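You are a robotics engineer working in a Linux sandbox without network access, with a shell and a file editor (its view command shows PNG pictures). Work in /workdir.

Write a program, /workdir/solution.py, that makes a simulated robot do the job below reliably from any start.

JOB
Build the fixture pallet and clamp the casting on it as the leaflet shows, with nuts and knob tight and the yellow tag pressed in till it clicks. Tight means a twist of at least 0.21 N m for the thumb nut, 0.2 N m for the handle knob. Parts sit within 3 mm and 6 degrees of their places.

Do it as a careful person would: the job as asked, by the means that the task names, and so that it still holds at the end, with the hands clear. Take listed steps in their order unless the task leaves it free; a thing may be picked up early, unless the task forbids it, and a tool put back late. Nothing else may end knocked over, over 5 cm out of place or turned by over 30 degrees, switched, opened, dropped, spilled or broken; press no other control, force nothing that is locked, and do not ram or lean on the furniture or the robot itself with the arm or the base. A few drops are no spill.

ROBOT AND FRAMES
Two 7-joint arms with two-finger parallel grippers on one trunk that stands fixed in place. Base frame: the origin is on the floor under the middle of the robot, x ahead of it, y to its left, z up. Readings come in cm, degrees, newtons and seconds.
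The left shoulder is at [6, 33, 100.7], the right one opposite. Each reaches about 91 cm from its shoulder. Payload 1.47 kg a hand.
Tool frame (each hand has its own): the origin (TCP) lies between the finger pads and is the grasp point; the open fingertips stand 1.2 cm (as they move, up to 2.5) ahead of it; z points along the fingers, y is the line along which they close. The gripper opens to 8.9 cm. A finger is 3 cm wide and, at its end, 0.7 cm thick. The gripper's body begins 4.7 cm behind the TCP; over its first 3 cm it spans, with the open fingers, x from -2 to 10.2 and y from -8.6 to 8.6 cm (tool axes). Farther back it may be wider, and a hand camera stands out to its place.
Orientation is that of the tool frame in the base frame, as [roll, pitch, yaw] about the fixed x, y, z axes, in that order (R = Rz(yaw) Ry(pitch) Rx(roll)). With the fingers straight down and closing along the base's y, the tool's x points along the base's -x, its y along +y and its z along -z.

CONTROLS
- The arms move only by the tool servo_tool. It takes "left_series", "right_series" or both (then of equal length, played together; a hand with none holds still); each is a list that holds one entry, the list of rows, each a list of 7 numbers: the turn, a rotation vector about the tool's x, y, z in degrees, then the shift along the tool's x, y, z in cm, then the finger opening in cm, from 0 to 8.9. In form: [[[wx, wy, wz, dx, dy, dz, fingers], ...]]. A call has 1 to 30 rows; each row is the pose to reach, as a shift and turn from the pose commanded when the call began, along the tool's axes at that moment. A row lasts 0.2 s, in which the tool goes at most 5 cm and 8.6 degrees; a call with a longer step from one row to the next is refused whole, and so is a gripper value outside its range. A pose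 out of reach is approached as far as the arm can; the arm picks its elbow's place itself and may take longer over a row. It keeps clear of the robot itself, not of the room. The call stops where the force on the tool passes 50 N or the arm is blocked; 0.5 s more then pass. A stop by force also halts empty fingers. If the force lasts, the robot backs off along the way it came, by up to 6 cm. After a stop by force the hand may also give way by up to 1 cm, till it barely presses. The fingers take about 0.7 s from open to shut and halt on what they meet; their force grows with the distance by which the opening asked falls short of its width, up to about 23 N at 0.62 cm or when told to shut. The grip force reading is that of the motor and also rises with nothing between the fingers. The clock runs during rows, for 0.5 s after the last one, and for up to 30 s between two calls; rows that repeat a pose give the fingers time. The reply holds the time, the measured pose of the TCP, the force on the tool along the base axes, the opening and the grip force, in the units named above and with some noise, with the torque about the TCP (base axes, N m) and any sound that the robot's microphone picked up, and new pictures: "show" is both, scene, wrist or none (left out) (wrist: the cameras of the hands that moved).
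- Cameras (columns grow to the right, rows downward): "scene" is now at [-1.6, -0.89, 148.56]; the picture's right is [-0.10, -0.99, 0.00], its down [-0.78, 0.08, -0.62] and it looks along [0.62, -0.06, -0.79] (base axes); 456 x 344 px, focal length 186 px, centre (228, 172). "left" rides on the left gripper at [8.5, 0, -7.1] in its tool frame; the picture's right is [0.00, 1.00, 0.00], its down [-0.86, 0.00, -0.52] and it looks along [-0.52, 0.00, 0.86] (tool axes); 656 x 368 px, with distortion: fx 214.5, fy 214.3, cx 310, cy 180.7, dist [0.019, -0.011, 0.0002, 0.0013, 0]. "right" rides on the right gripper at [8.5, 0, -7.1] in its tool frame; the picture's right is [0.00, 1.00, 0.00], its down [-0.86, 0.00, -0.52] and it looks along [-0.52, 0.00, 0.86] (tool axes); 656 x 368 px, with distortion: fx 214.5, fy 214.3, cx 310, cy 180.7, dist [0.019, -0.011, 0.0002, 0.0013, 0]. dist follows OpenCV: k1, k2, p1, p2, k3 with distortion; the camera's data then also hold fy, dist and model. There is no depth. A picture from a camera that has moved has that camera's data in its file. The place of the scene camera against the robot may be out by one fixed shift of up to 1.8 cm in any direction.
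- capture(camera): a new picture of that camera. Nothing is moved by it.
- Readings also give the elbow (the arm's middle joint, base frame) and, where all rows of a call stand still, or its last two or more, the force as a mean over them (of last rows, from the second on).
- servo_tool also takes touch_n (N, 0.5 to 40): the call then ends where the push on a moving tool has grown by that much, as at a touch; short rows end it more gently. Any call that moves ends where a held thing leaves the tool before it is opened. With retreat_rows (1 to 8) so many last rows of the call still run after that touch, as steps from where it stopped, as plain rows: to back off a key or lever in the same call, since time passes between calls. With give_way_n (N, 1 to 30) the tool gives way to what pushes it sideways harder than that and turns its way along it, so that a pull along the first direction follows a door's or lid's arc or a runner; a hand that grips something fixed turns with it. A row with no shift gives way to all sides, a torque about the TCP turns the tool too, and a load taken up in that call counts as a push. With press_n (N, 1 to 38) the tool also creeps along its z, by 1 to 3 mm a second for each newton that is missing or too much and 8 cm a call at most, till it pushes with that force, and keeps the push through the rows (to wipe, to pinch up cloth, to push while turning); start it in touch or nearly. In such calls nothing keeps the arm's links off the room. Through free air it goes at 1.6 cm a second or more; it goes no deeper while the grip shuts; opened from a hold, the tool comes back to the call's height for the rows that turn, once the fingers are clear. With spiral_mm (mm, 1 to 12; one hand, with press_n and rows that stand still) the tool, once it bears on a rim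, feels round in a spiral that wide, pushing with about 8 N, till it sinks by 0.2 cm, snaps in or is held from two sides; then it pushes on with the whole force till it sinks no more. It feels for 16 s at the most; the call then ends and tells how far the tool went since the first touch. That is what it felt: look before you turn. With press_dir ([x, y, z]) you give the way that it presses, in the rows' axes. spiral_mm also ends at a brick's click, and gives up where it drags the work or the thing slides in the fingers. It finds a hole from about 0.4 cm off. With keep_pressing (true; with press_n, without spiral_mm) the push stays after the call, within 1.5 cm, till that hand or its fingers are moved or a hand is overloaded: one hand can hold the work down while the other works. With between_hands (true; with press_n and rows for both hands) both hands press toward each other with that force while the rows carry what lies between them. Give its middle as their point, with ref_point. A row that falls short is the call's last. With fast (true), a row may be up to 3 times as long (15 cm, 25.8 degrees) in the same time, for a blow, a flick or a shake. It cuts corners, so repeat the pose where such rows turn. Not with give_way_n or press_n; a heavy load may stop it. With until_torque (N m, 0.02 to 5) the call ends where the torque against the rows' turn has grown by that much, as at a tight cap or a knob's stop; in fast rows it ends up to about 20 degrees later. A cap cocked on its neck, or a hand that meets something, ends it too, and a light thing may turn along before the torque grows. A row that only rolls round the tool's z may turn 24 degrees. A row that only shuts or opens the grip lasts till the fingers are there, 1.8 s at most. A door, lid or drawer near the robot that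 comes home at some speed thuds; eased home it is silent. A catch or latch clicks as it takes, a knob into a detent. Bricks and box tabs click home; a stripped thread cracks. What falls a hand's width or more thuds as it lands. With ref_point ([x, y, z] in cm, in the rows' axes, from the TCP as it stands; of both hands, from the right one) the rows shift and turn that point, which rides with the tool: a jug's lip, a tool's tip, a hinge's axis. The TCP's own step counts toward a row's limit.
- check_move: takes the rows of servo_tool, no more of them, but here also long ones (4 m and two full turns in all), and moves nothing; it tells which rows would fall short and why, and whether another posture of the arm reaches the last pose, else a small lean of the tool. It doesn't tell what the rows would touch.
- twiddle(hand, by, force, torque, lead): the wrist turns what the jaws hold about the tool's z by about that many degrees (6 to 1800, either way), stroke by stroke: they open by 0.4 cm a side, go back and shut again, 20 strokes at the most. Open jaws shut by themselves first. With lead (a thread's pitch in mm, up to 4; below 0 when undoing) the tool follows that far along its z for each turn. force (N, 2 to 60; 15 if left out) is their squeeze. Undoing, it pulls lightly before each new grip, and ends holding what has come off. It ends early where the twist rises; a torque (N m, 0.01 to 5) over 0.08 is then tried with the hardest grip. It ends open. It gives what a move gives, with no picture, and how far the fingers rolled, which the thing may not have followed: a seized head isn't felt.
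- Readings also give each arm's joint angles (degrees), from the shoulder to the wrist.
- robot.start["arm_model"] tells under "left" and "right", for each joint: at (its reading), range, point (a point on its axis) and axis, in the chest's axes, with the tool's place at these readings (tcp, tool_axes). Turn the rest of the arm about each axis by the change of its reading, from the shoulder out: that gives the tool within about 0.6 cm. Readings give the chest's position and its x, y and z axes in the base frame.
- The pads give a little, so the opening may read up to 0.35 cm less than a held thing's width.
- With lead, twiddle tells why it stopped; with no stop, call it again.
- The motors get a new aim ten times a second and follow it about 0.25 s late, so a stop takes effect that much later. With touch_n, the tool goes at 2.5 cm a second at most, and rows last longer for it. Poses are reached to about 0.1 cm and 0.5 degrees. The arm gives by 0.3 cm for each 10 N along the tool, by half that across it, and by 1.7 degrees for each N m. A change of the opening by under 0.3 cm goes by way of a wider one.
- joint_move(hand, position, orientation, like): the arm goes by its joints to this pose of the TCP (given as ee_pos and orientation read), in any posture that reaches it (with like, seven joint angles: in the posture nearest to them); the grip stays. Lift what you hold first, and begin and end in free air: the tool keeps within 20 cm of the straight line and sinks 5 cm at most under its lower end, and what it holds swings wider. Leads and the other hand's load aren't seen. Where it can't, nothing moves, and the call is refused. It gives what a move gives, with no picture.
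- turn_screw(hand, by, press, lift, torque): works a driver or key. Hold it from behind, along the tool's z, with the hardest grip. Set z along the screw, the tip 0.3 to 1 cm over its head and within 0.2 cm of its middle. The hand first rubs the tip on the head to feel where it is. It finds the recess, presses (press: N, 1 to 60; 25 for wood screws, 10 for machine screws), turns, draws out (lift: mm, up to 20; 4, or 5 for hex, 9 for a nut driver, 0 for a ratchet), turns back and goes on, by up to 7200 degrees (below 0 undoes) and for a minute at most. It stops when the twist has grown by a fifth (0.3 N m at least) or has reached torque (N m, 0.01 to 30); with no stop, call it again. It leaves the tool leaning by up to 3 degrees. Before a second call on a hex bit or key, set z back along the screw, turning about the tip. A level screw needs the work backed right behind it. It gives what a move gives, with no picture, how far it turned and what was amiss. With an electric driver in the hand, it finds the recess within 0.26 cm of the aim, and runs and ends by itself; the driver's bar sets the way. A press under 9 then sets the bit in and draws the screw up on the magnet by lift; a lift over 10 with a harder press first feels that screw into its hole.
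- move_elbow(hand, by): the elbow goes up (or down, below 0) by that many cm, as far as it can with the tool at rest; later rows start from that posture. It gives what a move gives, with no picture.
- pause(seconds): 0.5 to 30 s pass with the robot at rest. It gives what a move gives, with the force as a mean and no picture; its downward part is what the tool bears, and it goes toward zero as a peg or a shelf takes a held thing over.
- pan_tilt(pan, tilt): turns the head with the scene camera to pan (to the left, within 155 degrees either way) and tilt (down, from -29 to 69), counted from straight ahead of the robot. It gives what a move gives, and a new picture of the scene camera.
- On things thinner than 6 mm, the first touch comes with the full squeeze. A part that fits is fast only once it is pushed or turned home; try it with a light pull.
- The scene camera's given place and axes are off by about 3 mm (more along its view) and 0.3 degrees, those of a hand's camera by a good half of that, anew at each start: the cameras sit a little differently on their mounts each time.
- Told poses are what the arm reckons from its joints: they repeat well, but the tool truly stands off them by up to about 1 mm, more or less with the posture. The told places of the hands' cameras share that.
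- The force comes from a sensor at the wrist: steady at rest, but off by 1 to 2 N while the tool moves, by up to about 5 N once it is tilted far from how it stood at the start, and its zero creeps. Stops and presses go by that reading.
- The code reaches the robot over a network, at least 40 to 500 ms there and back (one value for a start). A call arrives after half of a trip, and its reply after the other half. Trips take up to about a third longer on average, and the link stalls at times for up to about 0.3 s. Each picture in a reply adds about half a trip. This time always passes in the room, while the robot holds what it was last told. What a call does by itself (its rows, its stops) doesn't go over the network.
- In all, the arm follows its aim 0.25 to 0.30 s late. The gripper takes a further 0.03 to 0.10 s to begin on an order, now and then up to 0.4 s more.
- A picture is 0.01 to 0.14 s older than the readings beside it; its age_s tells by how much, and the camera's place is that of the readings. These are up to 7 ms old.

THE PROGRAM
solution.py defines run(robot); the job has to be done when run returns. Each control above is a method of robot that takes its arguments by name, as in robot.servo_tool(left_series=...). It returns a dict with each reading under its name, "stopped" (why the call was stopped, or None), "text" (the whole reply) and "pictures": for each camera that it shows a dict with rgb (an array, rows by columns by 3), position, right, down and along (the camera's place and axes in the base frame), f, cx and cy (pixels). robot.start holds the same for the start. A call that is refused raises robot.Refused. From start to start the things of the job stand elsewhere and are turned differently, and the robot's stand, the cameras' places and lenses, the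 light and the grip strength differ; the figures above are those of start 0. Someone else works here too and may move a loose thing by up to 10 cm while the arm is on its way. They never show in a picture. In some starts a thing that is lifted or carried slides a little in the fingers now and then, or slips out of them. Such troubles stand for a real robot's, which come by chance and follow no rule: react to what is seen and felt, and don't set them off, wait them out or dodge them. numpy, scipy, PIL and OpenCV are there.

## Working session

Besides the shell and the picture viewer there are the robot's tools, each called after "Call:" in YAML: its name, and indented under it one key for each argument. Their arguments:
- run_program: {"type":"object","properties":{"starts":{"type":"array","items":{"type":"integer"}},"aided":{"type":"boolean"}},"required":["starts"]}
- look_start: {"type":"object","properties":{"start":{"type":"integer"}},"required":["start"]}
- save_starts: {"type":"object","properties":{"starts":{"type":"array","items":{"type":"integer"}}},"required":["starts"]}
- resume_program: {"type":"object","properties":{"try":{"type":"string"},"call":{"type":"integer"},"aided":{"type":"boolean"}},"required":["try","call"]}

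Start 0 reads:
time_s: 0.0
left_ee_pos: [53.38, 3.3, 100.47]
left_orientation: [180.0, 0.0, 180.0]
left_force: [0.0, 0.0, 0.0]
left_torque: [0.0, 0.0, 0.0]
left_finger_gap: 8.9
left_grip_force: 0.0
left_joint angles: [6.4, 18.6, 30.8, 89.8, -9.7, 74.4, -141.4]
left_elbow: [19.21, 28.81, 127.0]
right_ee_pos: [36.47, -39.01, 108.38]
right_orientation: [-180.0, -0.1, -179.9]
right_force: [0.0, 0.0, 0.0]
right_torque: [0.0, 0.0, 0.0]
right_finger_gap: 8.9
right_grip_force: 0.1
right_joint angles: [-59.4, -41.2, 32.1, 126.3, 20.4, 90.3, 145.9]
right_elbow: [0.3, -17.91, 125.71]
chest position: [-0.01, -0.02, 100.69]
chest axes: [[1.0, 0.0004, 0.0], [-0.0004, 1.0, 0.0], [0.0, 0.0, 1.0]]
head pan, tilt: [-5.9, 51.8]
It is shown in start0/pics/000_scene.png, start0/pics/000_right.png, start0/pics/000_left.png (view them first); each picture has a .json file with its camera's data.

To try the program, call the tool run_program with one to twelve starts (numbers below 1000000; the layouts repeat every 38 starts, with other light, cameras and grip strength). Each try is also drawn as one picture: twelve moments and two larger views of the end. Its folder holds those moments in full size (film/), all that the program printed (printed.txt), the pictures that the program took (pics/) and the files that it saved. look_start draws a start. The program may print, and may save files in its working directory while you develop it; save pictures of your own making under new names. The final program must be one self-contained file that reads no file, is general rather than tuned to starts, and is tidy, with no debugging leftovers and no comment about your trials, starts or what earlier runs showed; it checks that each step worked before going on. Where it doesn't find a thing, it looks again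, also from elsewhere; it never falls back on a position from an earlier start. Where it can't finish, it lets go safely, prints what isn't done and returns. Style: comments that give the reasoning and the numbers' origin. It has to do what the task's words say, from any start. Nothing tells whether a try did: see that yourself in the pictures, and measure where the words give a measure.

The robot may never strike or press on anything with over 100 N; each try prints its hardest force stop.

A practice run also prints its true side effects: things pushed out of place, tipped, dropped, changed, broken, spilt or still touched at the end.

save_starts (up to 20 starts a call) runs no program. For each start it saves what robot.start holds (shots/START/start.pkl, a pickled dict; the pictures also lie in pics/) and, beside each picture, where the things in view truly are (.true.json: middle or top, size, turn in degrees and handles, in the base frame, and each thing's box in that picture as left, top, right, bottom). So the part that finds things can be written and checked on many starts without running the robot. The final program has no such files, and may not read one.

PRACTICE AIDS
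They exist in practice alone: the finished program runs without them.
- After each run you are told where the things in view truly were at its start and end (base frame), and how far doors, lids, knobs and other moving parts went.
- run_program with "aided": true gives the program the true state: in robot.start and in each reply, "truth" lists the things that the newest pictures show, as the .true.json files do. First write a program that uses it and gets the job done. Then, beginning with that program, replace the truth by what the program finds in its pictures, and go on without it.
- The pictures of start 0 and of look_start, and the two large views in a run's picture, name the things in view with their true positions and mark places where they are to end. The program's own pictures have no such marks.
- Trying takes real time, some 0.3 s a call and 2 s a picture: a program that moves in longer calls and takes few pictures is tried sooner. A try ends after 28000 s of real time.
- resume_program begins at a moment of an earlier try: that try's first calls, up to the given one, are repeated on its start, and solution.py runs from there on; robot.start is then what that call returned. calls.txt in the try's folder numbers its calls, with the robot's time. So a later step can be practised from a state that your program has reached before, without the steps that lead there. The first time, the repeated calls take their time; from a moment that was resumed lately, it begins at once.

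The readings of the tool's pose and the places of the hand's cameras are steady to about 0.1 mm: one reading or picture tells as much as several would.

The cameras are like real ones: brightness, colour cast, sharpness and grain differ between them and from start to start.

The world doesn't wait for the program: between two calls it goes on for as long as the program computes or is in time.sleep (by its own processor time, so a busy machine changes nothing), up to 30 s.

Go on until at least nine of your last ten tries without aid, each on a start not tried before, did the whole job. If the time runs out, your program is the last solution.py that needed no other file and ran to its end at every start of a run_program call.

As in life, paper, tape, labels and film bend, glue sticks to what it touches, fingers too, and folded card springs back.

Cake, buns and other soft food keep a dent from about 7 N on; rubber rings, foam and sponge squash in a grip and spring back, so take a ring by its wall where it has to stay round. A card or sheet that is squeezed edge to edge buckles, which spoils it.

```bash
cd /workdir; ls -laR . | head -50; cat start0/pics/*.json; nproc; free -g; python3 -V
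```

```text
.:
total 16
drwxr-xr-x  4 agent agent 4096 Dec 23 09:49 .
drwxr-xr-x 22 root  root  4096 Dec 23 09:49 ..
drwxr-xr-x  2 agent agent 4096 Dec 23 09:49 pics
drwxr-xr-x  3 agent agent 4096 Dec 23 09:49 start0

./pics:
total 8
drwxr-xr-x 2 agent agent 4096 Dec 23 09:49 .
drwxr-xr-x 4 agent agent 4096 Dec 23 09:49 ..

./start0:
total 12
drwxr-xr-x 3 agent agent 4096 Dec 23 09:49 .
drwxr-xr-x 4 agent agent 4096 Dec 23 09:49 ..
drwxr-xr-x 2 agent agent 4096 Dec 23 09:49 pics

./start0/pics:
total 916
drwxr-xr-x 2 agent agent   4096 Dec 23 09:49 .
drwxr-xr-x 3 agent agent   4096 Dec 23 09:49 ..
-rw-r--r-- 1 agent agent    270 Jan  1  1970 000_left.json
-rw-r--r-- 1 agent agent 338432 Jan  1  1970 000_left.png
-rw-r--r-- 1 agent agent    268 Jan  1  1970 000_right.json
-rw-r--r-- 1 agent agent 359860 Jan  1  1970 000_right.png
-rw-r--r-- 1 agent agent    196 Jan  1  1970 000_scene.json
-rw-r--r-- 1 agent agent 214547 Jan  1  1970 000_scene.png
{"position": [44.93, 3.26, 107.54], "right": [0.0007, 1.0, -0.0003], "down": [0.8551, -0.0004, 0.5184], "along": [0.5184, -0.0006, -0.8551], "f": 214.5, "cx": 310.0, "cy": 180.7, "fy": 214.3, "dist": [0.019, -0.011, 0.0002, 0.0013, 0], "model": "radial", "age_s": 0.047}{"position": [28.03, -39.01, 115.48], "right": [0.0003, 1.0, -0.0005], "down": [0.8553, -0.0, 0.5181], "along": [0.5181, -0.0005, -0.8553], "f": 214.5, "cx": 310.0, "cy": 180.7, "fy": 214.3, "dist": [0.019, -0.011, 0.0002, 0.0013, 0], "model": "radial", "age_s": 0.05}{"position": [-1.6, -0.89, 148.56], "right": [-0.1029, -0.9947, 0.0], "down": [-0.7816, 0.0809, -0.6185], "along": [0.6152, -0.0636, -0.7858], "f": 185.8, "cx": 228.0, "cy": 172.0, "age_s": 0.052}2
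               total        used        free      shared  buff/cache   available
Mem:               3           0           3           0           0           3
Swap:              0           0           0
Python 3.13.15
```

View /workdir/start0/pics/000_scene.png

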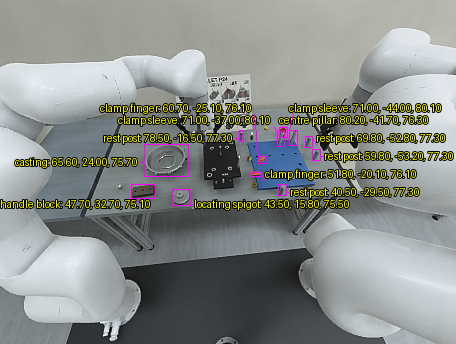

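View /workdir/start0/pics/000_left.png

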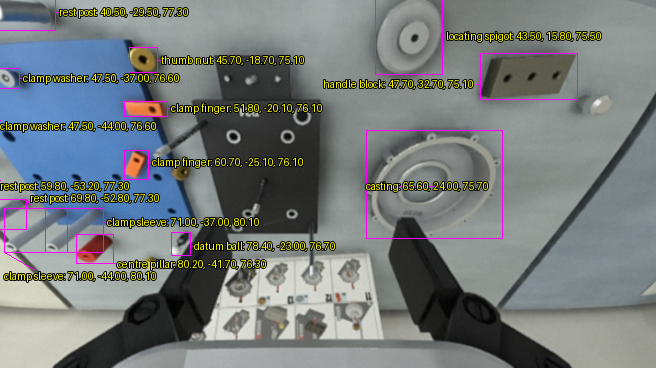

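View /workdir/start0/pics/000_right.png

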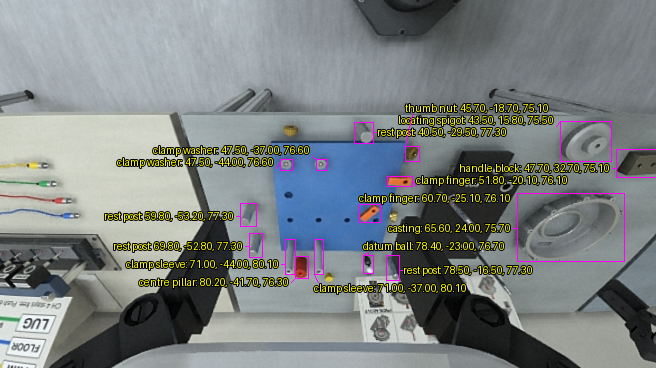

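Call:
save_starts:
  starts: [0,1,2,3,4,5,6,7,8,9,10,11,12,13,14,15,16,17,18,19]

```text
shots/0: start.pkl, pics/000_scene.true.json, pics/000_right.true.json, pics/000_left.true.json
shots/1: start.pkl, pics/000_scene.true.json, pics/000_right.true.json, pics/000_left.true.json
shots/2: start.pkl, pics/000_scene.true.json, pics/000_right.true.json, pics/000_left.true.json
shots/3: start.pkl, pics/000_scene.true.json, pics/000_right.true.json, pics/000_left.true.json
shots/4: start.pkl, pics/000_scene.true.json, pics/000_right.true.json, pics/000_left.true.json
shots/5: start.pkl, pics/000_scene.true.json, pics/000_right.true.json, pics/000_left.true.json
shots/6: start.pkl, pics/000_scene.true.json, pics/000_right.true.json, pics/000_left.true.json
shots/7: start.pkl, pics/000_scene.true.json, pics/000_right.true.json, pics/000_left.true.json
shots/8: start.pkl, pics/000_scene.true.json, pics/000_right.true.json, pics/000_left.true.json
shots/9: start.pkl, pics/000_scene.true.json, pics/000_right.true.json, pics/000_left.true.json
shots/10: start.pkl, pics/000_scene.true.json, pics/000_right.true.json, pics/000_left.true.json
shots/11: start.pkl, pics/000_scene.true.json, pics/000_right.true.json, pics/000_left.true.json
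shots/12: start.pkl, pics/000_scene.true.json, pics/000_right.true.json, pics/000_left.true.json
shots/13: start.pkl, pics/000_scene.true.json, pics/000_right.true.json, pics/000_left.true.json
shots/14: start.pkl, pics/000_scene.true.json, pics/000_right.true.json, pics/000_left.true.json
shots/15: start.pkl, pics/000_scene.true.json, pics/000_right.true.json, pics/000_left.true.json
shots/16: start.pkl, pics/000_scene.true.json, pics/000_right.true.json, pics/000_left.true.json
shots/17: start.pkl, pics/000_scene.true.json, pics/000_right.true.json, pics/000_left.true.json
shots/18: start.pkl, pics/000_scene.true.json, pics/000_right.true.json, pics/000_left.true.json
shots/19: start.pkl, pics/000_scene.true.json, pics/000_right.true.json, pics/000_left.true.json
```

Call:
look_start:
  start: 1

```text
time_s: 0.0
left_ee_pos: [37.91, 9.84, 107.52]
left_orientation: [-180.0, 0.0, -179.9]
left_force: [0.0, 0.0, 0.0]
left_torque: [0.0, 0.0, 0.0]
left_finger_gap: 8.87
left_grip_force: 0.1
left_joint angles: [38.7, -16.4, -2.3, 116.0, -0.7, 80.4, -143.4]
left_elbow: [3.6, 35.2, 130.31]
right_ee_pos: [46.56, -33.59, 103.89]
right_orientation: [180.0, 0.0, -179.9]
right_force: [0.0, 0.0, 0.0]
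right_torque: [0.0, 0.0, 0.0]
right_finger_gap: 8.87
right_grip_force: 0.1
right_joint angles: [66.0, -28.1, -54.6, 118.9, -23.0, 79.2, -160.6]
right_elbow: [5.39, -44.9, 128.0]
chest position: [0.02, -0.01, 100.7]
chest axes: [[1.0, 0.0004, 0.0], [-0.0004, 1.0, 0.0], [0.0, 0.0, 1.0]]
head pan, tilt: [-2.3, 51.5]
pictures: runs/002_start1/pics/000_scene.png, runs/002_start1/pics/000_right.png, runs/002_start1/pics/000_left.png
```

```bash
cd /workdir; ls shots/0 shots/0/pics; for c in scene left right; do echo; echo $c; cat shots/0/pics/000_$c.true.json; done; python3 -c "
import pickle
s=pickle.load(open('shots/0/start.pkl','rb'))
for k,v in s.items():
    if k=='pictures': print({c:{a:(b if a!='rgb' else b.shape) for a,b in p.items()} for c,p in v.items()})
    else: print(k,repr(v))
"
```

```text
shots/0:
pics
start.pkl

shots/0/pics:
000_left.json
000_left.png
000_left.true.json
000_right.json
000_right.png
000_right.true.json
000_scene.json
000_scene.png
000_scene.true.json

scene
{"time_s": 0.0, "things": [{"name": "rest post", "centre": [69.8, -52.8, 77.3], "size": [2.3, 2.3, 6.6], "yaw": -171.0, "tilt": 0, "foot_top_z": [74.0, 80.6], "box": [305, 136, 312, 147]}, {"name": "rest post", "centre": [40.5, -29.5, 77.3], "size": [2.3, 2.3, 6.6], "yaw": 68.0, "tilt": 0, "foot_top_z": [74.0, 80.6], "box": [278, 184, 286, 195]}, {"name": "rest post", "centre": [59.8, -53.2, 77.3], "size": [2.3, 2.3, 6.6], "yaw": 22.0, "tilt": 0, "foot_top_z": [74.0, 80.6], "box": [312, 149, 320, 160]}, {"name": "rest post", "centre": [78.5, -16.5, 77.3], "size": [2.3, 2.3, 6.6], "yaw": -153.0, "tilt": 0, "foot_top_z": [74.0, 80.6], "box": [239, 130, 243, 141]}, {"name": "centre pillar", "centre": [80.2, -41.7, 76.3], "size": [3.6, 3.6, 4.6], "yaw": 13.0, "tilt": 0, "foot_top_z": [74.0,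 78.6], "box": [279, 127, 287, 137]}, {"name": "locating spigot", "centre": [43.5, 15.8, 75.5], "size": [7.9, 7.9, 2.9], "yaw": -44.0, "tilt": 0, "foot_top_z": [74.0, 76.9], "box": [172, 189, 190, 205]}, {"name": "datum ball", "centre": [78.4, -23.0, 76.7], "size": [1.8, 1.8, 5.4], "yaw": 32.0, "tilt": 0, "foot_top_z": [74.0, 79.3]}, {"name": "handle block", "centre": [47.7, 32.7, 75.1], "size": [9.4, 4.8, 2.2], "yaw": 94.0, "tilt": 0, "foot_top_z": [74.0, 76.2], "box": [131, 184, 155, 198]}, {"name": "casting", "centre": [65.6, 24.0, 75.7], "size": [21.8, 20.7, 3.4], "yaw": -92.0, "tilt": 0, "foot_top_z": [74.0, 77.4], "box": [144, 144, 188, 176]}, {"name": "clamp sleeve", "centre": [71.0, -37.0, 80.1], "size": [1.8, 1.8, 8.9], "yaw": -90.0, "tilt": 0, "foot_top_z": [75.6, 84.5], "box": [277, 131, 284, 146]}, {"name": "clamp finger", "centre": [51.8, -20.1, 76.1], "size": [4.8, 1.8, 1.0], "yaw": -93.0, "tilt": 0, "foot_top_z": [75.6, 76.6], "box": [251, 172, 261, 176]}, {"name": "clamp washer", "centre": [47.5, -37.0, 76.6], "size": [2.3, 2.3, 0.5], "yaw": -90.0, "tilt": 0, "foot_top_z": [76.4, 76.9]}, {"name": "clamp sleeve", "centre": [71.0, -44.0, 80.1], "size": [1.8, 1.8, 8.9], "yaw": -90.0, "tilt": 0, "foot_top_z": [75.6, 84.5], "box": [289, 130, 297, 145]}, {"name": "clamp finger", "centre": [60.7, -25.1, 76.1], "size": [4.8, 1.8, 1.0], "yaw": -39.0, "tilt": 0, "foot_top_z": [75.6, 76.6], "box": [258, 156, 266, 163]}, {"name": "clamp washer", "centre": [47.5, -44.0, 76.6], "size": [2.3, 2.3, 0.5], "yaw": -90.0, "tilt": 0, "foot_top_z": [76.4, 76.9]}, {"name": "thumb nut", "centre": [45.7, -18.7, 75.1], "size": [2.8, 2.8, 1.6], "yaw": 65.0, "tilt": 32, "foot_top_z": [73.5, 76.7]}]}
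left
{"time_s": 0.0, "things": [{"name": "rest post", "centre": [69.8, -52.8, 77.3], "size": [2.3, 2.3, 6.6], "yaw": -171.0, "tilt": 0, "foot_top_z": [74.0, 80.6], "box": [-21, 199, 26, 229]}, {"name": "rest post", "centre": [40.5, -29.5, 77.3], "size": [2.3, 2.3, 6.6], "yaw": 68.0, "tilt": 0, "foot_top_z": [74.0, 80.6], "box": [-17, -9, 55, 30]}, {"name": "rest post", "centre": [59.8, -53.2, 77.3], "size": [2.3, 2.3, 6.6], "yaw": 22.0, "tilt": 0, "foot_top_z": [74.0, 80.6], "box": [-61, 152, -11, 179]}, {"name": "rest post", "centre": [78.5, -16.5, 77.3], "size": [2.3, 2.3, 6.6], "yaw": -153.0, "tilt": 0, "foot_top_z": [74.0, 80.6]}, {"name": "centre pillar", "centre": [80.2, -41.7, 76.3], "size": [3.6, 3.6, 4.6], "yaw": 13.0, "tilt": 0, "foot_top_z": [74.0, 78.6], "box": [76, 234, 113, 263]}, {"name": "locating spigot", "centre": [43.5, 15.8, 75.5], "size": [7.9, 7.9, 2.9], "yaw": -44.0, "tilt": 0, "foot_top_z": [74.0, 76.9], "box": [375, -1, 442, 74]}, {"name": "datum ball", "centre": [78.4, -23.0, 76.7], "size": [1.8, 1.8, 5.4], "yaw": 32.0, "tilt": 0, "foot_top_z": [74.0, 79.3], "box": [171, 232, 190, 255]}, {"name": "handle block", "centre": [47.7, 32.7, 75.1], "size": [9.4, 4.8, 2.2], "yaw": 94.0, "tilt": 0, "foot_top_z": [74.0, 76.2], "box": [480, 53, 577, 99]}, {"name": "casting", "centre": [65.6, 24.0, 75.7], "size": [21.8, 20.7, 3.4], "yaw": -92.0, "tilt": 0, "foot_top_z": [74.0, 77.4], "box": [366, 130, 502, 238]}, {"name": "clamp sleeve", "centre": [71.0, -37.0, 80.1], "size": [1.8, 1.8, 8.9], "yaw": -90.0, "tilt": 0, "foot_top_z": [75.6, 84.5], "box": [45, 208, 103, 252]}, {"name": "clamp finger", "centre": [51.8, -20.1, 76.1], "size": [4.8, 1.8, 1.0], "yaw": -93.0, "tilt": 0, "foot_top_z": [75.6, 76.6], "box": [124, 101, 167, 116]}, {"name": "clamp washer",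 "centre": [47.5, -37.0, 76.6], "size": [2.3, 2.3, 0.5], "yaw": -90.0, "tilt": 0, "foot_top_z": [76.4, 76.9], "box": [-4, 68, 19, 88]}, {"name": "clamp sleeve", "centre": [71.0, -44.0, 80.1], "size": [1.8, 1.8, 8.9], "yaw": -90.0, "tilt": 0, "foot_top_z": [75.6, 84.5], "box": [4, 208, 67, 252]}, {"name": "clamp finger", "centre": [60.7, -25.1, 76.1], "size": [4.8, 1.8, 1.0], "yaw": -39.0, "tilt": 0, "foot_top_z": [75.6, 76.6], "box": [124, 150, 148, 179]}, {"name": "clamp washer", "centre": [47.5, -44.0, 76.6], "size": [2.3, 2.3, 0.5], "yaw": -90.0, "tilt": 0, "foot_top_z": [76.4, 76.9], "box": [-43, 71, -24, 92]}, {"name": "thumb nut", "centre": [45.7, -18.7, 75.1], "size": [2.8, 2.8, 1.6], "yaw": 65.0, "tilt": 32, "foot_top_z": [73.5, 76.7], "box": [129, 47, 157, 72]}]}
right
{"time_s": 0.0, "things": [{"name": "rest post", "centre": [69.8, -52.8, 77.3], "size": [2.3, 2.3, 6.6], "yaw": -171.0, "tilt": 0, "foot_top_z": [74.0, 80.6], "box": [249, 233, 262, 257]}, {"name": "rest post", "centre": [40.5, -29.5, 77.3], "size": [2.3, 2.3, 6.6], "yaw": 68.0, "tilt": 0, "foot_top_z": [74.0, 80.6], "box": [354, 122, 373, 143]}, {"name": "rest post", "centre": [59.8, -53.2, 77.3], "size": [2.3, 2.3, 6.6], "yaw": 22.0, "tilt": 0, "foot_top_z": [74.0, 80.6], "box": [240, 203, 256, 226]}, {"name": "rest post", "centre": [78.5, -16.5, 77.3], "size": [2.3, 2.3, 6.6], "yaw": -153.0, "tilt": 0, "foot_top_z": [74.0, 80.6], "box": [386, 255, 399, 280]}, {"name": "centre pillar", "centre": [80.2, -41.7, 76.3], "size": [3.6, 3.6, 4.6], "yaw": 13.0, "tilt": 0, "foot_top_z": [74.0, 78.6], "box": [295, 256, 308, 278]}, {"name": "locating spigot", "centre": [43.5, 15.8, 75.5], "size": [7.9, 7.9, 2.9], "yaw": -44.0, "tilt": 0, "foot_top_z": [74.0, 76.9], "box": [560, 121, 611, 161]}, {"name": "datum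 ball", "centre": [78.4, -23.0, 76.7], "size": [1.8, 1.8, 5.4], "yaw": 32.0, "tilt": 0, "foot_top_z": [74.0, 79.3], "box": [363, 255, 373, 273]}, {"name": "handle block", "centre": [47.7, 32.7, 75.1], "size": [9.4, 4.8, 2.2], "yaw": 94.0, "tilt": 0, "foot_top_z": [74.0, 76.2], "box": [616, 149, 677, 177]}, {"name": "casting", "centre": [65.6, 24.0, 75.7], "size": [21.8, 20.7, 3.4], "yaw": -92.0, "tilt": 0, "foot_top_z": [74.0, 77.4], "box": [517, 193, 624, 261]}, {"name": "clamp sleeve", "centre": [71.0, -37.0, 80.1], "size": [1.8, 1.8, 8.9], "yaw": -90.0, "tilt": 0, "foot_top_z": [75.6, 84.5], "box": [314, 239, 323, 274]}, {"name": "clamp finger", "centre": [51.8, -20.1, 76.1], "size": [4.8, 1.8, 1.0], "yaw": -93.0, "tilt": 0, "foot_top_z": [75.6, 76.6], "box": [387, 176, 412, 186]}, {"name": "clamp washer", "centre": [47.5, -37.0, 76.6], "size": [2.3, 2.3, 0.5], "yaw": -90.0, "tilt": 0, "foot_top_z": [76.4, 76.9], "box": [316, 159, 327, 170]}, {"name": "clamp sleeve", "centre": [71.0, -44.0, 80.1], "size": [1.8, 1.8, 8.9], "yaw": -90.0, "tilt": 0, "foot_top_z": [75.6, 84.5], "box": [285, 239, 295, 274]}, {"name": "clamp finger", "centre": [60.7, -25.1, 76.1], "size": [4.8, 1.8, 1.0], "yaw": -39.0, "tilt": 0, "foot_top_z": [75.6, 76.6], "box": [359, 204, 380, 222]}, {"name": "clamp washer", "centre": [47.5, -44.0, 76.6], "size": [2.3, 2.3, 0.5], "yaw": -90.0, "tilt": 0, "foot_top_z": [76.4, 76.9], "box": [280, 159, 292, 170]}, {"name": "thumb nut", "centre": [45.7, -18.7, 75.1], "size": [2.8, 2.8, 1.6], "yaw": 65.0, "tilt": 32, "foot_top_z": [73.5, 76.7], "box": [405, 146, 419, 161]}]}stopped None
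text 'time_s: 0.0\nleft_ee_pos: [53.38, 3.3, 100.47]\nleft_orientation: [180.0, 0.0, 180.0]\nleft_force: [0.0, 0.0, 0.0]\nleft_torque: [0.0, 0.0, 0.0]\nleft_finger_gap: 8.9\nleft_grip_force: 0.0\nleft_joint angles: [6.4, 18.6, 30.8, 89.8, -9.7, 74.4, -141.4]\nleft_elbow: [19.21, 28.81, 127.0]\nright_ee_pos: [36.47, -39.01, 108.38]\nright_orientation: [-180.0, -0.1, -179.9]\nright_force: [0.0, 0.0, 0.0]\nright_torque: [0.0, 0.0, 0.0]\nright_finger_gap: 8.9\nright_grip_force: 0.1\nright_joint angles: [-59.4, -41.2, 32.1, 126.3, 20.4, 90.3, 145.9]\nright_elbow: [0.3, -17.91, 125.71]\nchest position: [-0.01, -0.02, 100.69]\nchest axes: [[1.0, 0.0004, 0.0], [-0.0004, 1.0, 0.0], [0.0, 0.0, 1.0]]\nhead pan, tilt: [-5.9, 51.8]'
time_s 0.0
left_ee_pos [53.38, 3.3, 100.47]
left_orientation [180.0, 0.0, 180.0]
left_force [0.0, 0.0, 0.0]
left_torque [0.0, 0.0, 0.0]
left_finger_gap 8.9
left_grip_force 0.0
left_joint angles [6.4, 18.6, 30.8, 89.8, -9.7, 74.4, -141.4]
left_elbow [19.21, 28.81, 127.0]
right_ee_pos [36.47, -39.01, 108.38]
right_orientation [-180.0, -0.1, -179.9]
right_force [0.0, 0.0, 0.0]
right_torque [0.0, 0.0, 0.0]
right_finger_gap 8.9
right_grip_force 0.1
right_joint angles [-59.4, -41.2, 32.1, 126.3, 20.4, 90.3, 145.9]
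right_elbow [0.3, -17.91, 125.71]
chest position [-0.01, -0.02, 100.69]
chest axes [[1.0, 0.0004, 0.0], [-0.0004, 1.0, 0.0], [0.0, 0.0, 1.0]]
head pan, tilt [-5.9, 51.8]
{'scene': {'position': array([ -1.6 ,  -0.89, 148.56]), 'right': array([-0.1029, -0.9947,  0.    ]), 'down': array([-0.7816,  0.0809, -0.6185]), 'along': array([ 0.6152, -0.0636, -0.7858]), 'f': 185.8, 'cx': 228.0, 'cy': 172.0, 'age_s': 0.052, 'rgb': (344, 456, 3)}, 'right': {'position': array([ 28.03, -39.01, 115.48]), 'right': array([ 3.e-04,  1.e+00, -5.e-04]), 'down': array([ 0.8553, -0.    ,  0.5181]), 'along': array([ 5.181e-01, -5.000e-04, -8.553e-01]), 'f': 214.5, 'cx': 310.0, 'cy': 180.7, 'fy': 214.3, 'dist': array([ 0.019 , -0.011 ,  0.0002,  0.0013,  0.    ]), 'model': 'radial', 'age_s': 0.05, 'rgb': (368, 656, 3)}, 'left': {'position': array([ 44.93,   3.26, 107.54]), 'right': array([ 7.e-04,  1.e+00, -3.e-04]), 'down': array([ 8.551e-01, -4.000e-04,  5.184e-01]), 'along': array([ 5.184e-01, -6.000e-04, -8.551e-01]), 'f': 214.5, 'cx': 310.0, 'cy': 180.7, 'fy': 214.3, 'dist': array([ 0.019 , -0.011 ,  0.0002,  0.0013,  0.    ]), 'model': 'radial', 'age_s': 0.047, 'rgb': (368, 656, 3)}}
arm_model {'left': {'at': [6.42, 18.57, 30.81, 89.77, -9.75, 74.37, -141.43], 'range': [[-175.0, 175.0], [-116.0, 118.0], [-175.0, 175.0], [-3.0, 181.0], [-175.0, 175.0], [-95.0, 178.0], [-175.0, 175.0]], 'point': [[6.0, 33.0, 0.0], [6.0, 33.0, 0.0], [15.27, 31.96, 27.78], [19.22, 28.81, 26.34], [47.44, 8.0, 24.46], [47.44, 8.0, 24.46], [53.38, 3.26, 14.75]], 'axis': [[0.0, 0.0, -1.0], [0.1118, 0.9937, 0.0], [-0.3164, 0.0356, -0.948], [0.5785, 0.7992, -0.1631], [-0.7531, 0.6001, 0.2697], [0.6232, 0.7821, 0.0], [0.0003, -0.0002, 1.0]], 'slides': [False, False, False, False, False, False, False], 'tcp': [53.38, 3.27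, -0.23], 'tool_axes': [[-1.0, -0.0003, 0.0003], [-0.0004, 1.0, 0.0002], [-0.0003, 0.0002, -1.0]]}, 'right': {'at': [-59.38, -41.16, 32.08, 126.28, 20.42, 90.28, 145.92], 'range': [[-175.0, 175.0], [-116.0, 118.0], [-175.0, 175.0], [-3.0, 181.0], [-175.0, 175.0], [-95.0, 178.0], [-175.0, 175.0]], 'point': [[6.0, -33.0, 0.0], [6.0, -33.0, 0.0], [-3.82, -16.4, 22.06], [0.28, -17.87, 24.99], [30.16, -34.77, 32.39], [30.16, -34.77, 32.39], [36.45, -39.03, 22.68]], 'axis': [[0.0, 0.0, 1.0], [0.8605, 0.5094, 0.0], [-0.3353, 0.5664, 0.7528], [0.5255, 0.7757, -0.3495], [0.8287, -0.5596, 0.0042], [0.5596, 0.8287, -0.0007], [-0.001, -0.0002, -1.0]], 'slides': [False, False, False, False, False, False, False], 'tcp': [36.43, -39.03, 7.7], 'tool_axes': [[-1.0, -0.0008, 0.001], [-0.0008, 1.0, -0.0002], [-0.001, -0.0002, -1.0]]}}
```

View /workdir/runs/002_start1/pics/000_scene.png

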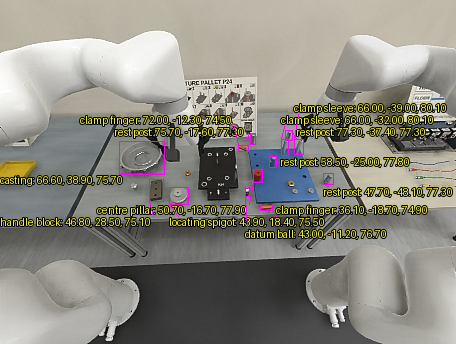

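View /workdir/runs/002_start1/pics/000_left.png

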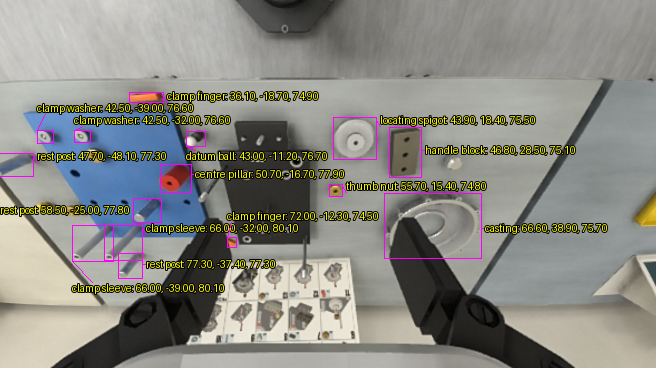

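View /workdir/runs/002_start1/pics/000_right.png

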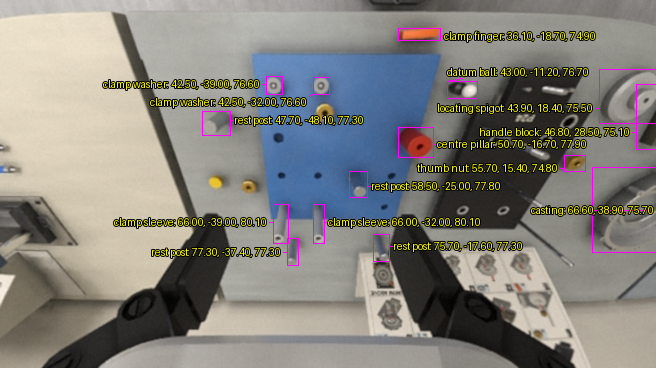

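```bash
cd /workdir; python3 -c "
import pickle,cv2,numpy as np,json
ims=[]
for i in range(20):
    s=pickle.load(open(f'shots/{i}/start.pkl','rb'))
    im=s['pictures']['scene']['rgb'][60:230,90:370]
    ims.append(cv2.resize(im,None,fx=1.7,fy=1.7,interpolation=cv2.INTER_CUBIC))
    print(i,s['left_ee_pos'],s['right_ee_pos'],s['head pan, tilt'],s['pictures']['scene']['position'],s['pictures']['scene']['f'],s['pictures']['left']['f'],s['pictures']['left']['cx'],s['pictures']['left']['dist'], s['chest position'])
g=np.vstack([np.hstack(ims[r*4:r*4+4]) for r in range(5)])
cv2.imwrite('pics/scenes.png',g[:,:,::-1])
"
```

```text
0 [53.38, 3.3, 100.47] [36.47, -39.01, 108.38] [-5.9, 51.8] [ -1.6   -0.89 148.56] 185.8 214.5 310.0 [ 0.019  -0.011   0.0002  0.0013  0.    ] [-0.01, -0.02, 100.69]
1 [37.91, 9.84, 107.52] [46.56, -33.59, 103.89] [-2.3, 51.5] [ -1.53  -0.35 148.6 ] 192.3 214.5 310.0 [ 0.019  -0.011   0.0002  0.0013  0.    ] [0.02, -0.01, 100.7]
2 [46.28, 0.54, 100.98] [42.83, -43.44, 102.96] [-4.3, 50.3] [ -1.4   -0.65 148.79] 213.7 214.5 310.0 [ 0.019  -0.011   0.0002  0.0013  0.    ] [0.01, 0.01, 100.71]
3 [44.58, 12.37, 102.31] [38.47, -25.71, 110.31] [9.2, 53.8] [ -1.9    1.34 148.26] 193.2 214.5 310.0 [ 0.019  -0.011   0.0002  0.0013  0.    ] [-0.01, -0.0, 100.69]
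4 [38.37, 7.99, 108.46] [38.88, -25.14, 110.3] [7.6, 51.9] [ -1.64   1.14 148.55] 203.2 214.5 310.0 [ 0.019  -0.011   0.0002  0.0013  0.    ] [0.03, -0.0, 100.7]
5 [38.58, 6.73, 108.26] [42.7, -32.07, 104.51] [4.0, 50.4] [ -1.41   0.62 148.77] 196.8 214.5 310.0 [ 0.019  -0.011   0.0002  0.0013  0.    ] [0.01, -0.01, 100.7]
6 [43.32, 16.22, 103.14] [42.41, -18.55, 101.95] [4.3, 49.5] [ -1.32   0.66 148.91] 185.7 214.5 310.0 [ 0.019  -0.011   0.0002  0.0013  0.    ] [-0.0, 0.01, 100.7]
7 [51.94, 8.09, 109.3] [41.65, -34.58, 106.51] [1.9, 51.7] [ -1.54   0.28 148.58] 210.7 214.5 310.0 [ 0.019  -0.011   0.0002  0.0013  0.    ] [-0.02, -0.01, 100.72]
8 [45.68, 7.71, 99.74] [55.18, -32.48, 103.36] [2.1, 52.2] [ -1.6    0.32 148.51] 208.5 214.5 310.0 [ 0.019  -0.011   0.0002  0.0013  0.    ] [0.0, 0.0, 100.69]
9 [47.49, 12.51, 100.35] [46.58, -29.54, 100.07] [6.1, 55.6] [ -2.09   0.86 147.99] 214.0 214.5 310.0 [ 0.019  -0.011   0.0002  0.0013  0.    ] [-0.01, -0.0, 100.7]
10 [39.05, 3.0, 108.56] [42.97, -31.68, 106.67] [-0.2, 50.7] [-1.4300e+00 -2.0000e-02  1.4872e+02] 215.3 214.5 310.0 [ 0.019  -0.011   0.0002  0.0013  0.    ] [0.01, 0.01, 100.7]
11 [39.1, 2.63, 107.05] [41.88, -36.32, 103.33] [4.3, 51.5] [ -1.55   0.64 148.61] 173.7 214.5 310.0 [ 0.019  -0.011   0.0002  0.0013  0.    ] [-0.01, 0.01, 100.72]
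12 [44.9, 11.26, 105.04] [40.54, -22.3, 110.3] [2.8, 54.0] [ -1.83   0.41 148.24] 224.8 214.5 310.0 [ 0.019  -0.011   0.0002  0.0013  0.    ] [0.03, -0.02, 100.71]
13 [44.72, 11.88, 104.12] [41.96, -25.43, 107.57] [0.9, 50.1] [-1.3600e+00  1.4000e-01  1.4882e+02] 175.2 214.5 310.0 [ 0.019  -0.011   0.0002  0.0013  0.    ] [0.02, -0.02, 100.68]
14 [38.55, 6.92, 107.18] [41.07, -21.23, 102.95] [4.2, 58.4] [ -2.43   0.57 147.62] 177.6 214.5 310.0 [ 0.019  -0.011   0.0002  0.0013  0.    ] [0.0, -0.01, 100.69]
15 [43.75, 15.12, 100.59] [35.82, -15.84, 109.29] [8.0, 53.4] [ -1.84   1.18 148.32] 191.2 214.5 310.0 [ 0.019  -0.011   0.0002  0.0013  0.    ] [0.01, -0.01, 100.7]
16 [45.21, 9.81, 104.87] [38.64, -35.66, 109.59] [-8.4, 51.3] [ -1.58  -1.27 148.64] 187.8 214.5 310.0 [ 0.019  -0.011   0.0002  0.0013  0.    ] [0.01, -0.0, 100.69]
17 [38.86, 4.6, 106.15] [40.55, -22.27, 102.95] [-0.4, 55.6] [-2.04e+00 -5.00e-02  1.48e+02] 220.5 214.5 310.0 [ 0.019  -0.011   0.0002  0.0013  0.    ] [0.0, 0.01, 100.72]
18 [44.72, 12.1, 105.18] [40.58, -22.25, 110.29] [4.6, 50.9] [ -1.47   0.7  148.7 ] 192.0 214.5 310.0 [ 0.019  -0.011   0.0002  0.0013  0.    ] [-0.02, 0.0, 100.7]
19 [39.62, 23.86, 109.88] [44.61, -12.46, 101.42] [8.0, 51.2] [ -1.57   1.21 148.66] 181.1 214.5 310.0 [ 0.019  -0.011   0.0002  0.0013  0.    ] [-0.01, -0.01, 100.71]
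```

View /workdir/pics/scenes.png

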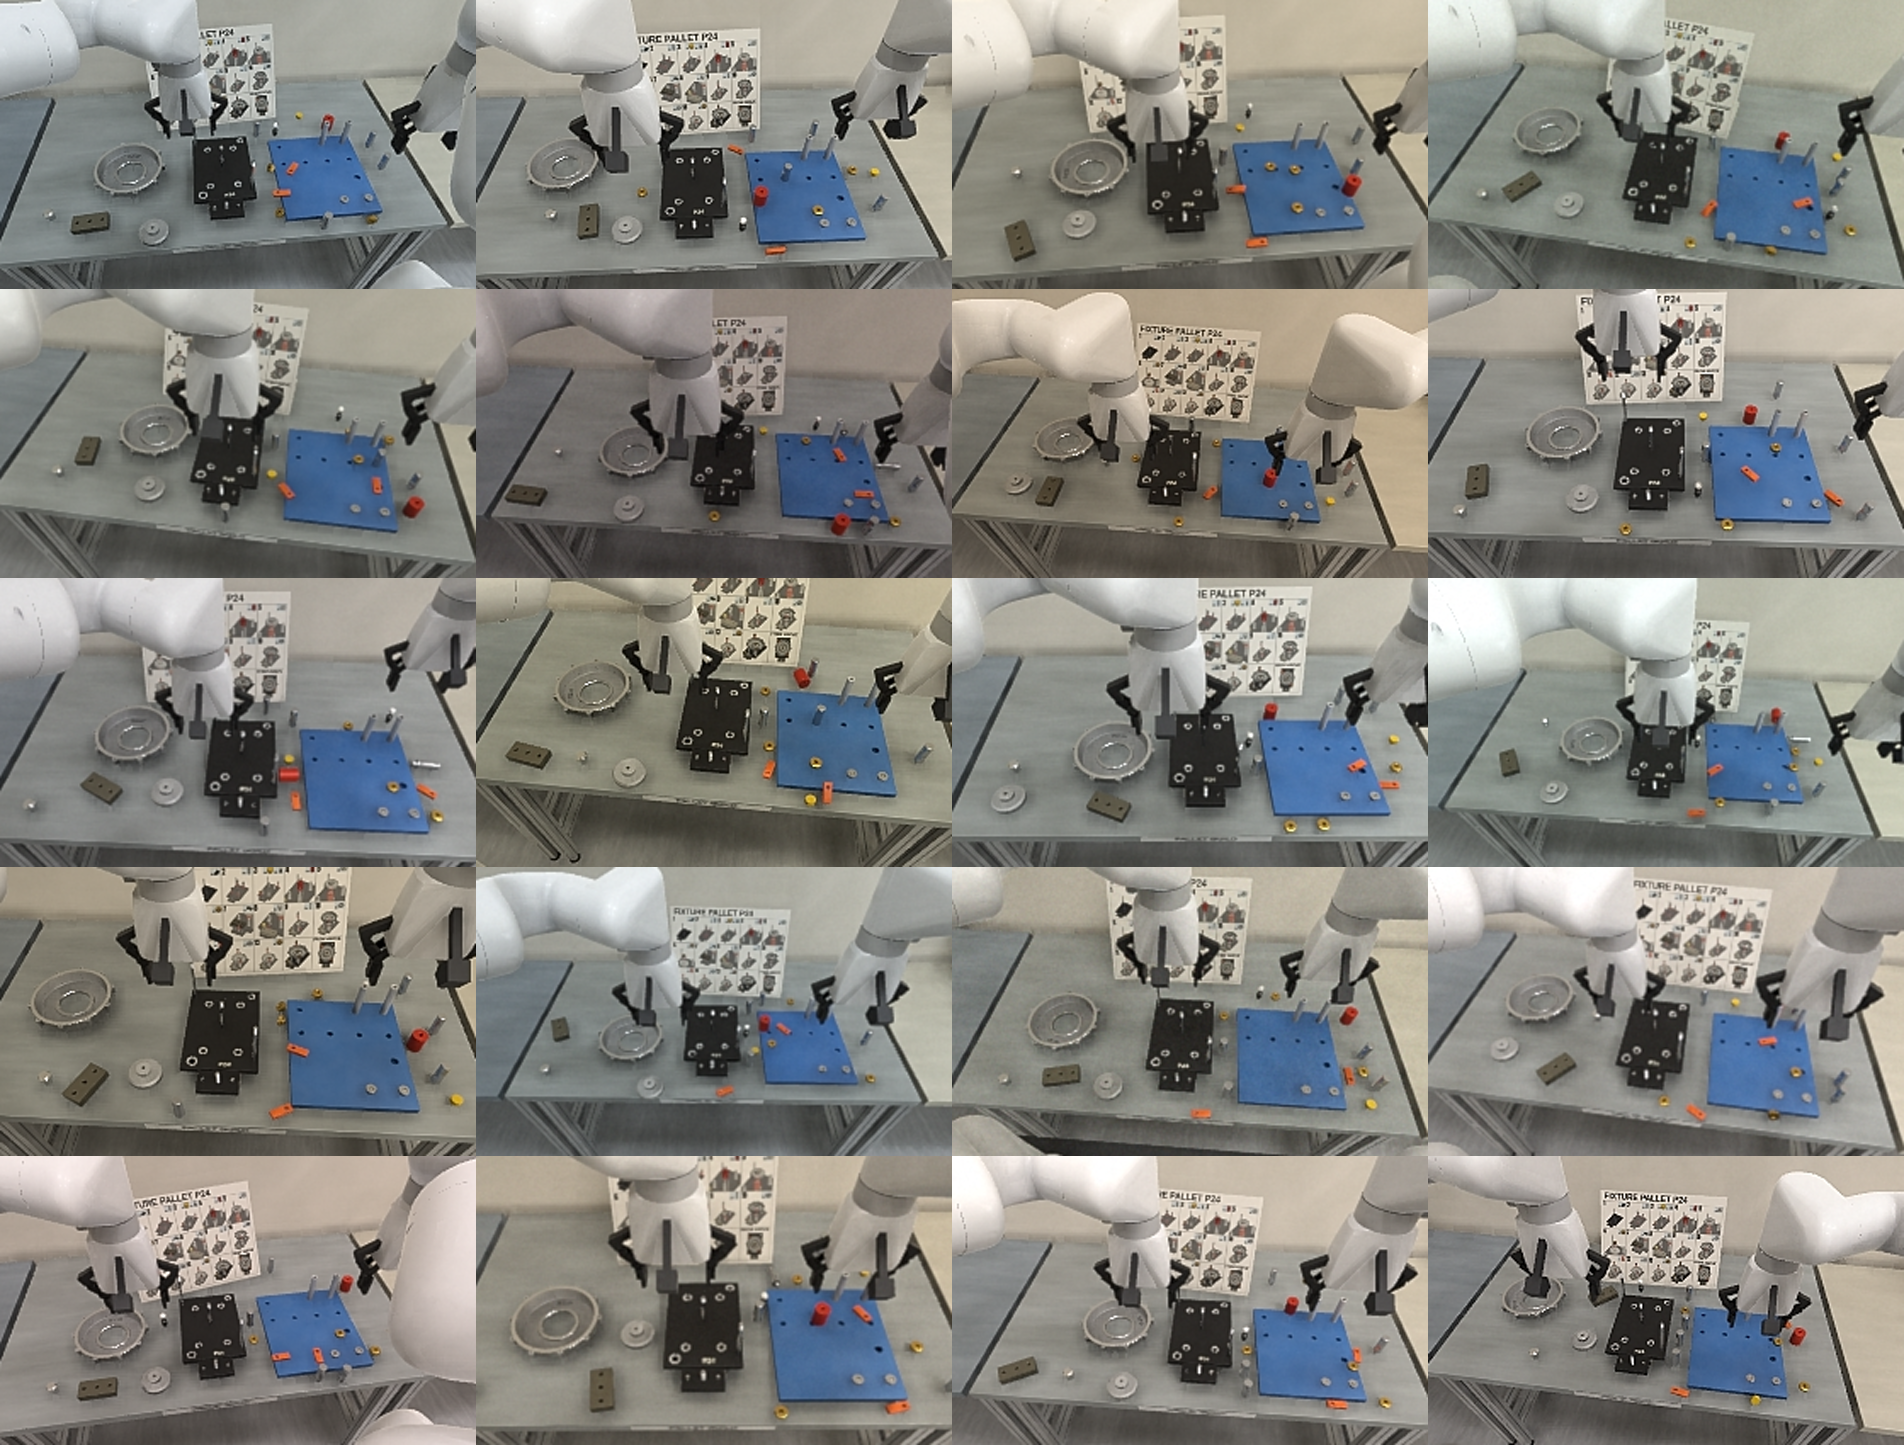

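Call:
save_starts:
  starts: [20,21,22,23,24,25,26,27,28,29,30,31,32,33,34,35,36,37,38,39]

```text
shots/20: start.pkl, pics/000_scene.true.json, pics/000_right.true.json, pics/000_left.true.json
shots/21: start.pkl, pics/000_scene.true.json, pics/000_right.true.json, pics/000_left.true.json
shots/22: start.pkl, pics/000_scene.true.json, pics/000_right.true.json, pics/000_left.true.json
shots/23: start.pkl, pics/000_scene.true.json, pics/000_right.true.json, pics/000_left.true.json
shots/24: start.pkl, pics/000_scene.true.json, pics/000_right.true.json, pics/000_left.true.json
shots/25: start.pkl, pics/000_scene.true.json, pics/000_right.true.json, pics/000_left.true.json
shots/26: start.pkl, pics/000_scene.true.json, pics/000_right.true.json, pics/000_left.true.json
shots/27: start.pkl, pics/000_scene.true.json, pics/000_right.true.json, pics/000_left.true.json
shots/28: start.pkl, pics/000_scene.true.json, pics/000_right.true.json, pics/000_left.true.json
shots/29: start.pkl, pics/000_scene.true.json, pics/000_right.true.json, pics/000_left.true.json
shots/30: start.pkl, pics/000_scene.true.json, pics/000_right.true.json, pics/000_left.true.json
shots/31: start.pkl, pics/000_scene.true.json, pics/000_right.true.json, pics/000_left.true.json
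shots/32: start.pkl, pics/000_scene.true.json, pics/000_right.true.json, pics/000_left.true.json
shots/33: start.pkl, pics/000_scene.true.json, pics/000_right.true.json, pics/000_left.true.json
shots/34: start.pkl, pics/000_scene.true.json, pics/000_right.true.json, pics/000_left.true.json
shots/35: start.pkl, pics/000_scene.true.json, pics/000_right.true.json, pics/000_left.true.json
shots/36: start.pkl, pics/000_scene.true.json, pics/000_right.true.json, pics/000_left.true.json
shots/37: start.pkl, pics/000_scene.true.json, pics/000_right.true.json, pics/000_left.true.json
shots/38: start.pkl, pics/000_scene.true.json, pics/000_right.true.json, pics/000_left.true.json
shots/39: start.pkl, pics/000_scene.true.json, pics/000_right.true.json, pics/000_left.true.json
```

```bash
mkdir -p /workdir/dev; cd /workdir; cat > dev/base0.py <<'EOF'
import numpy as np, cv2, pickle, time
from scipy.spatial.transform import Rotation as Rot

def rpy(o): return Rot.from_euler('xyz', o, degrees=True).as_matrix()
def Rz(a): return Rot.from_euler('z', a, degrees=True).as_matrix()
def Ry(a): return Rot.from_euler('y', a, degrees=True).as_matrix()
def Rx(a): return Rot.from_euler('x', a, degrees=True).as_matrix()
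DOWN = np.diag([-1., 1., -1.])

class Arm:
    def __init__(s, robot, name):
        s.robot, s.name = robot, name
        s.last = robot.start
        s.p = np.array(robot.start[name + '_ee_pos'], float)
        s.R = rpy(robot.start[name + '_orientation'])
        s.g = 8.9
    def rows(s, p, R, g, step=4.0, turn=8.0):
        d = s.R.T @ (np.array(p) - s.p)
        w = Rot.from_matrix(s.R.T @ R).as_rotvec(degrees=True)
        n = int(max(1, np.ceil(np.linalg.norm(d) / step), np.ceil(np.linalg.norm(w) / turn)))
        return [list(w * k / n) + list(d * k / n) + [g] for k in range(1, n + 1)]
    def go(s, p=None, R=None, g=None, step=4.0, **kw):
        p = s.p if p is None else np.array(p, float)
        R = s.R if R is None else R
        g = s.g if g is None else g
        while True:
            rows = s.rows(p, R, g, step)
            part = rows[:30]
            r = s.robot.servo_tool(**{s.name + '_series': [[[float(v) for v in x] for x in part]]}, **kw)
            s.last = r
            s.p = s.p + s.R @ np.array(part[-1][3:6]); s.R = s.R @ Rot.from_rotvec(part[-1][:3], degrees=True).as_matrix()
            s.g = g
            mp = np.array(r[s.name + '_ee_pos'])
            if r['stopped'] or np.linalg.norm(mp - s.p) > 0.5:
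                print('stopped', r['stopped'], mp, s.p, r['text'][:300])
                s.p = mp; s.R = rpy(r[s.name + '_orientation'])
                return r
            if len(rows) <= 30: return r
    def pic(s):
        return s.robot.capture(camera=s.name)['pictures'][s.name]
EOF
cat dev/base0.py > solution.py; cat >> solution.py <<'EOF'

def run(robot):
    L = Arm(robot, 'left'); Rr = Arm(robot, 'right')
    print(robot.start.get('truth'))
    r = L.go([45, 40, 110]); print(r['text'])
    r = robot.pan_tilt(pan=0, tilt=35); print(r['text'])
    # look at the leaflet: the camera upright needs tool x up
    L.go([55, 5, 105])
    L.pic()
    for pitch, p in [(-30, [62, 5, 103]), (-55, [66, 5, 100]), (-55, [72, 5, 98])]:
        r = L.go(p, Ry(pitch) @ DOWN)
        print(r['text'])
        L.pic()
EOF
```

```text
(no output)
```

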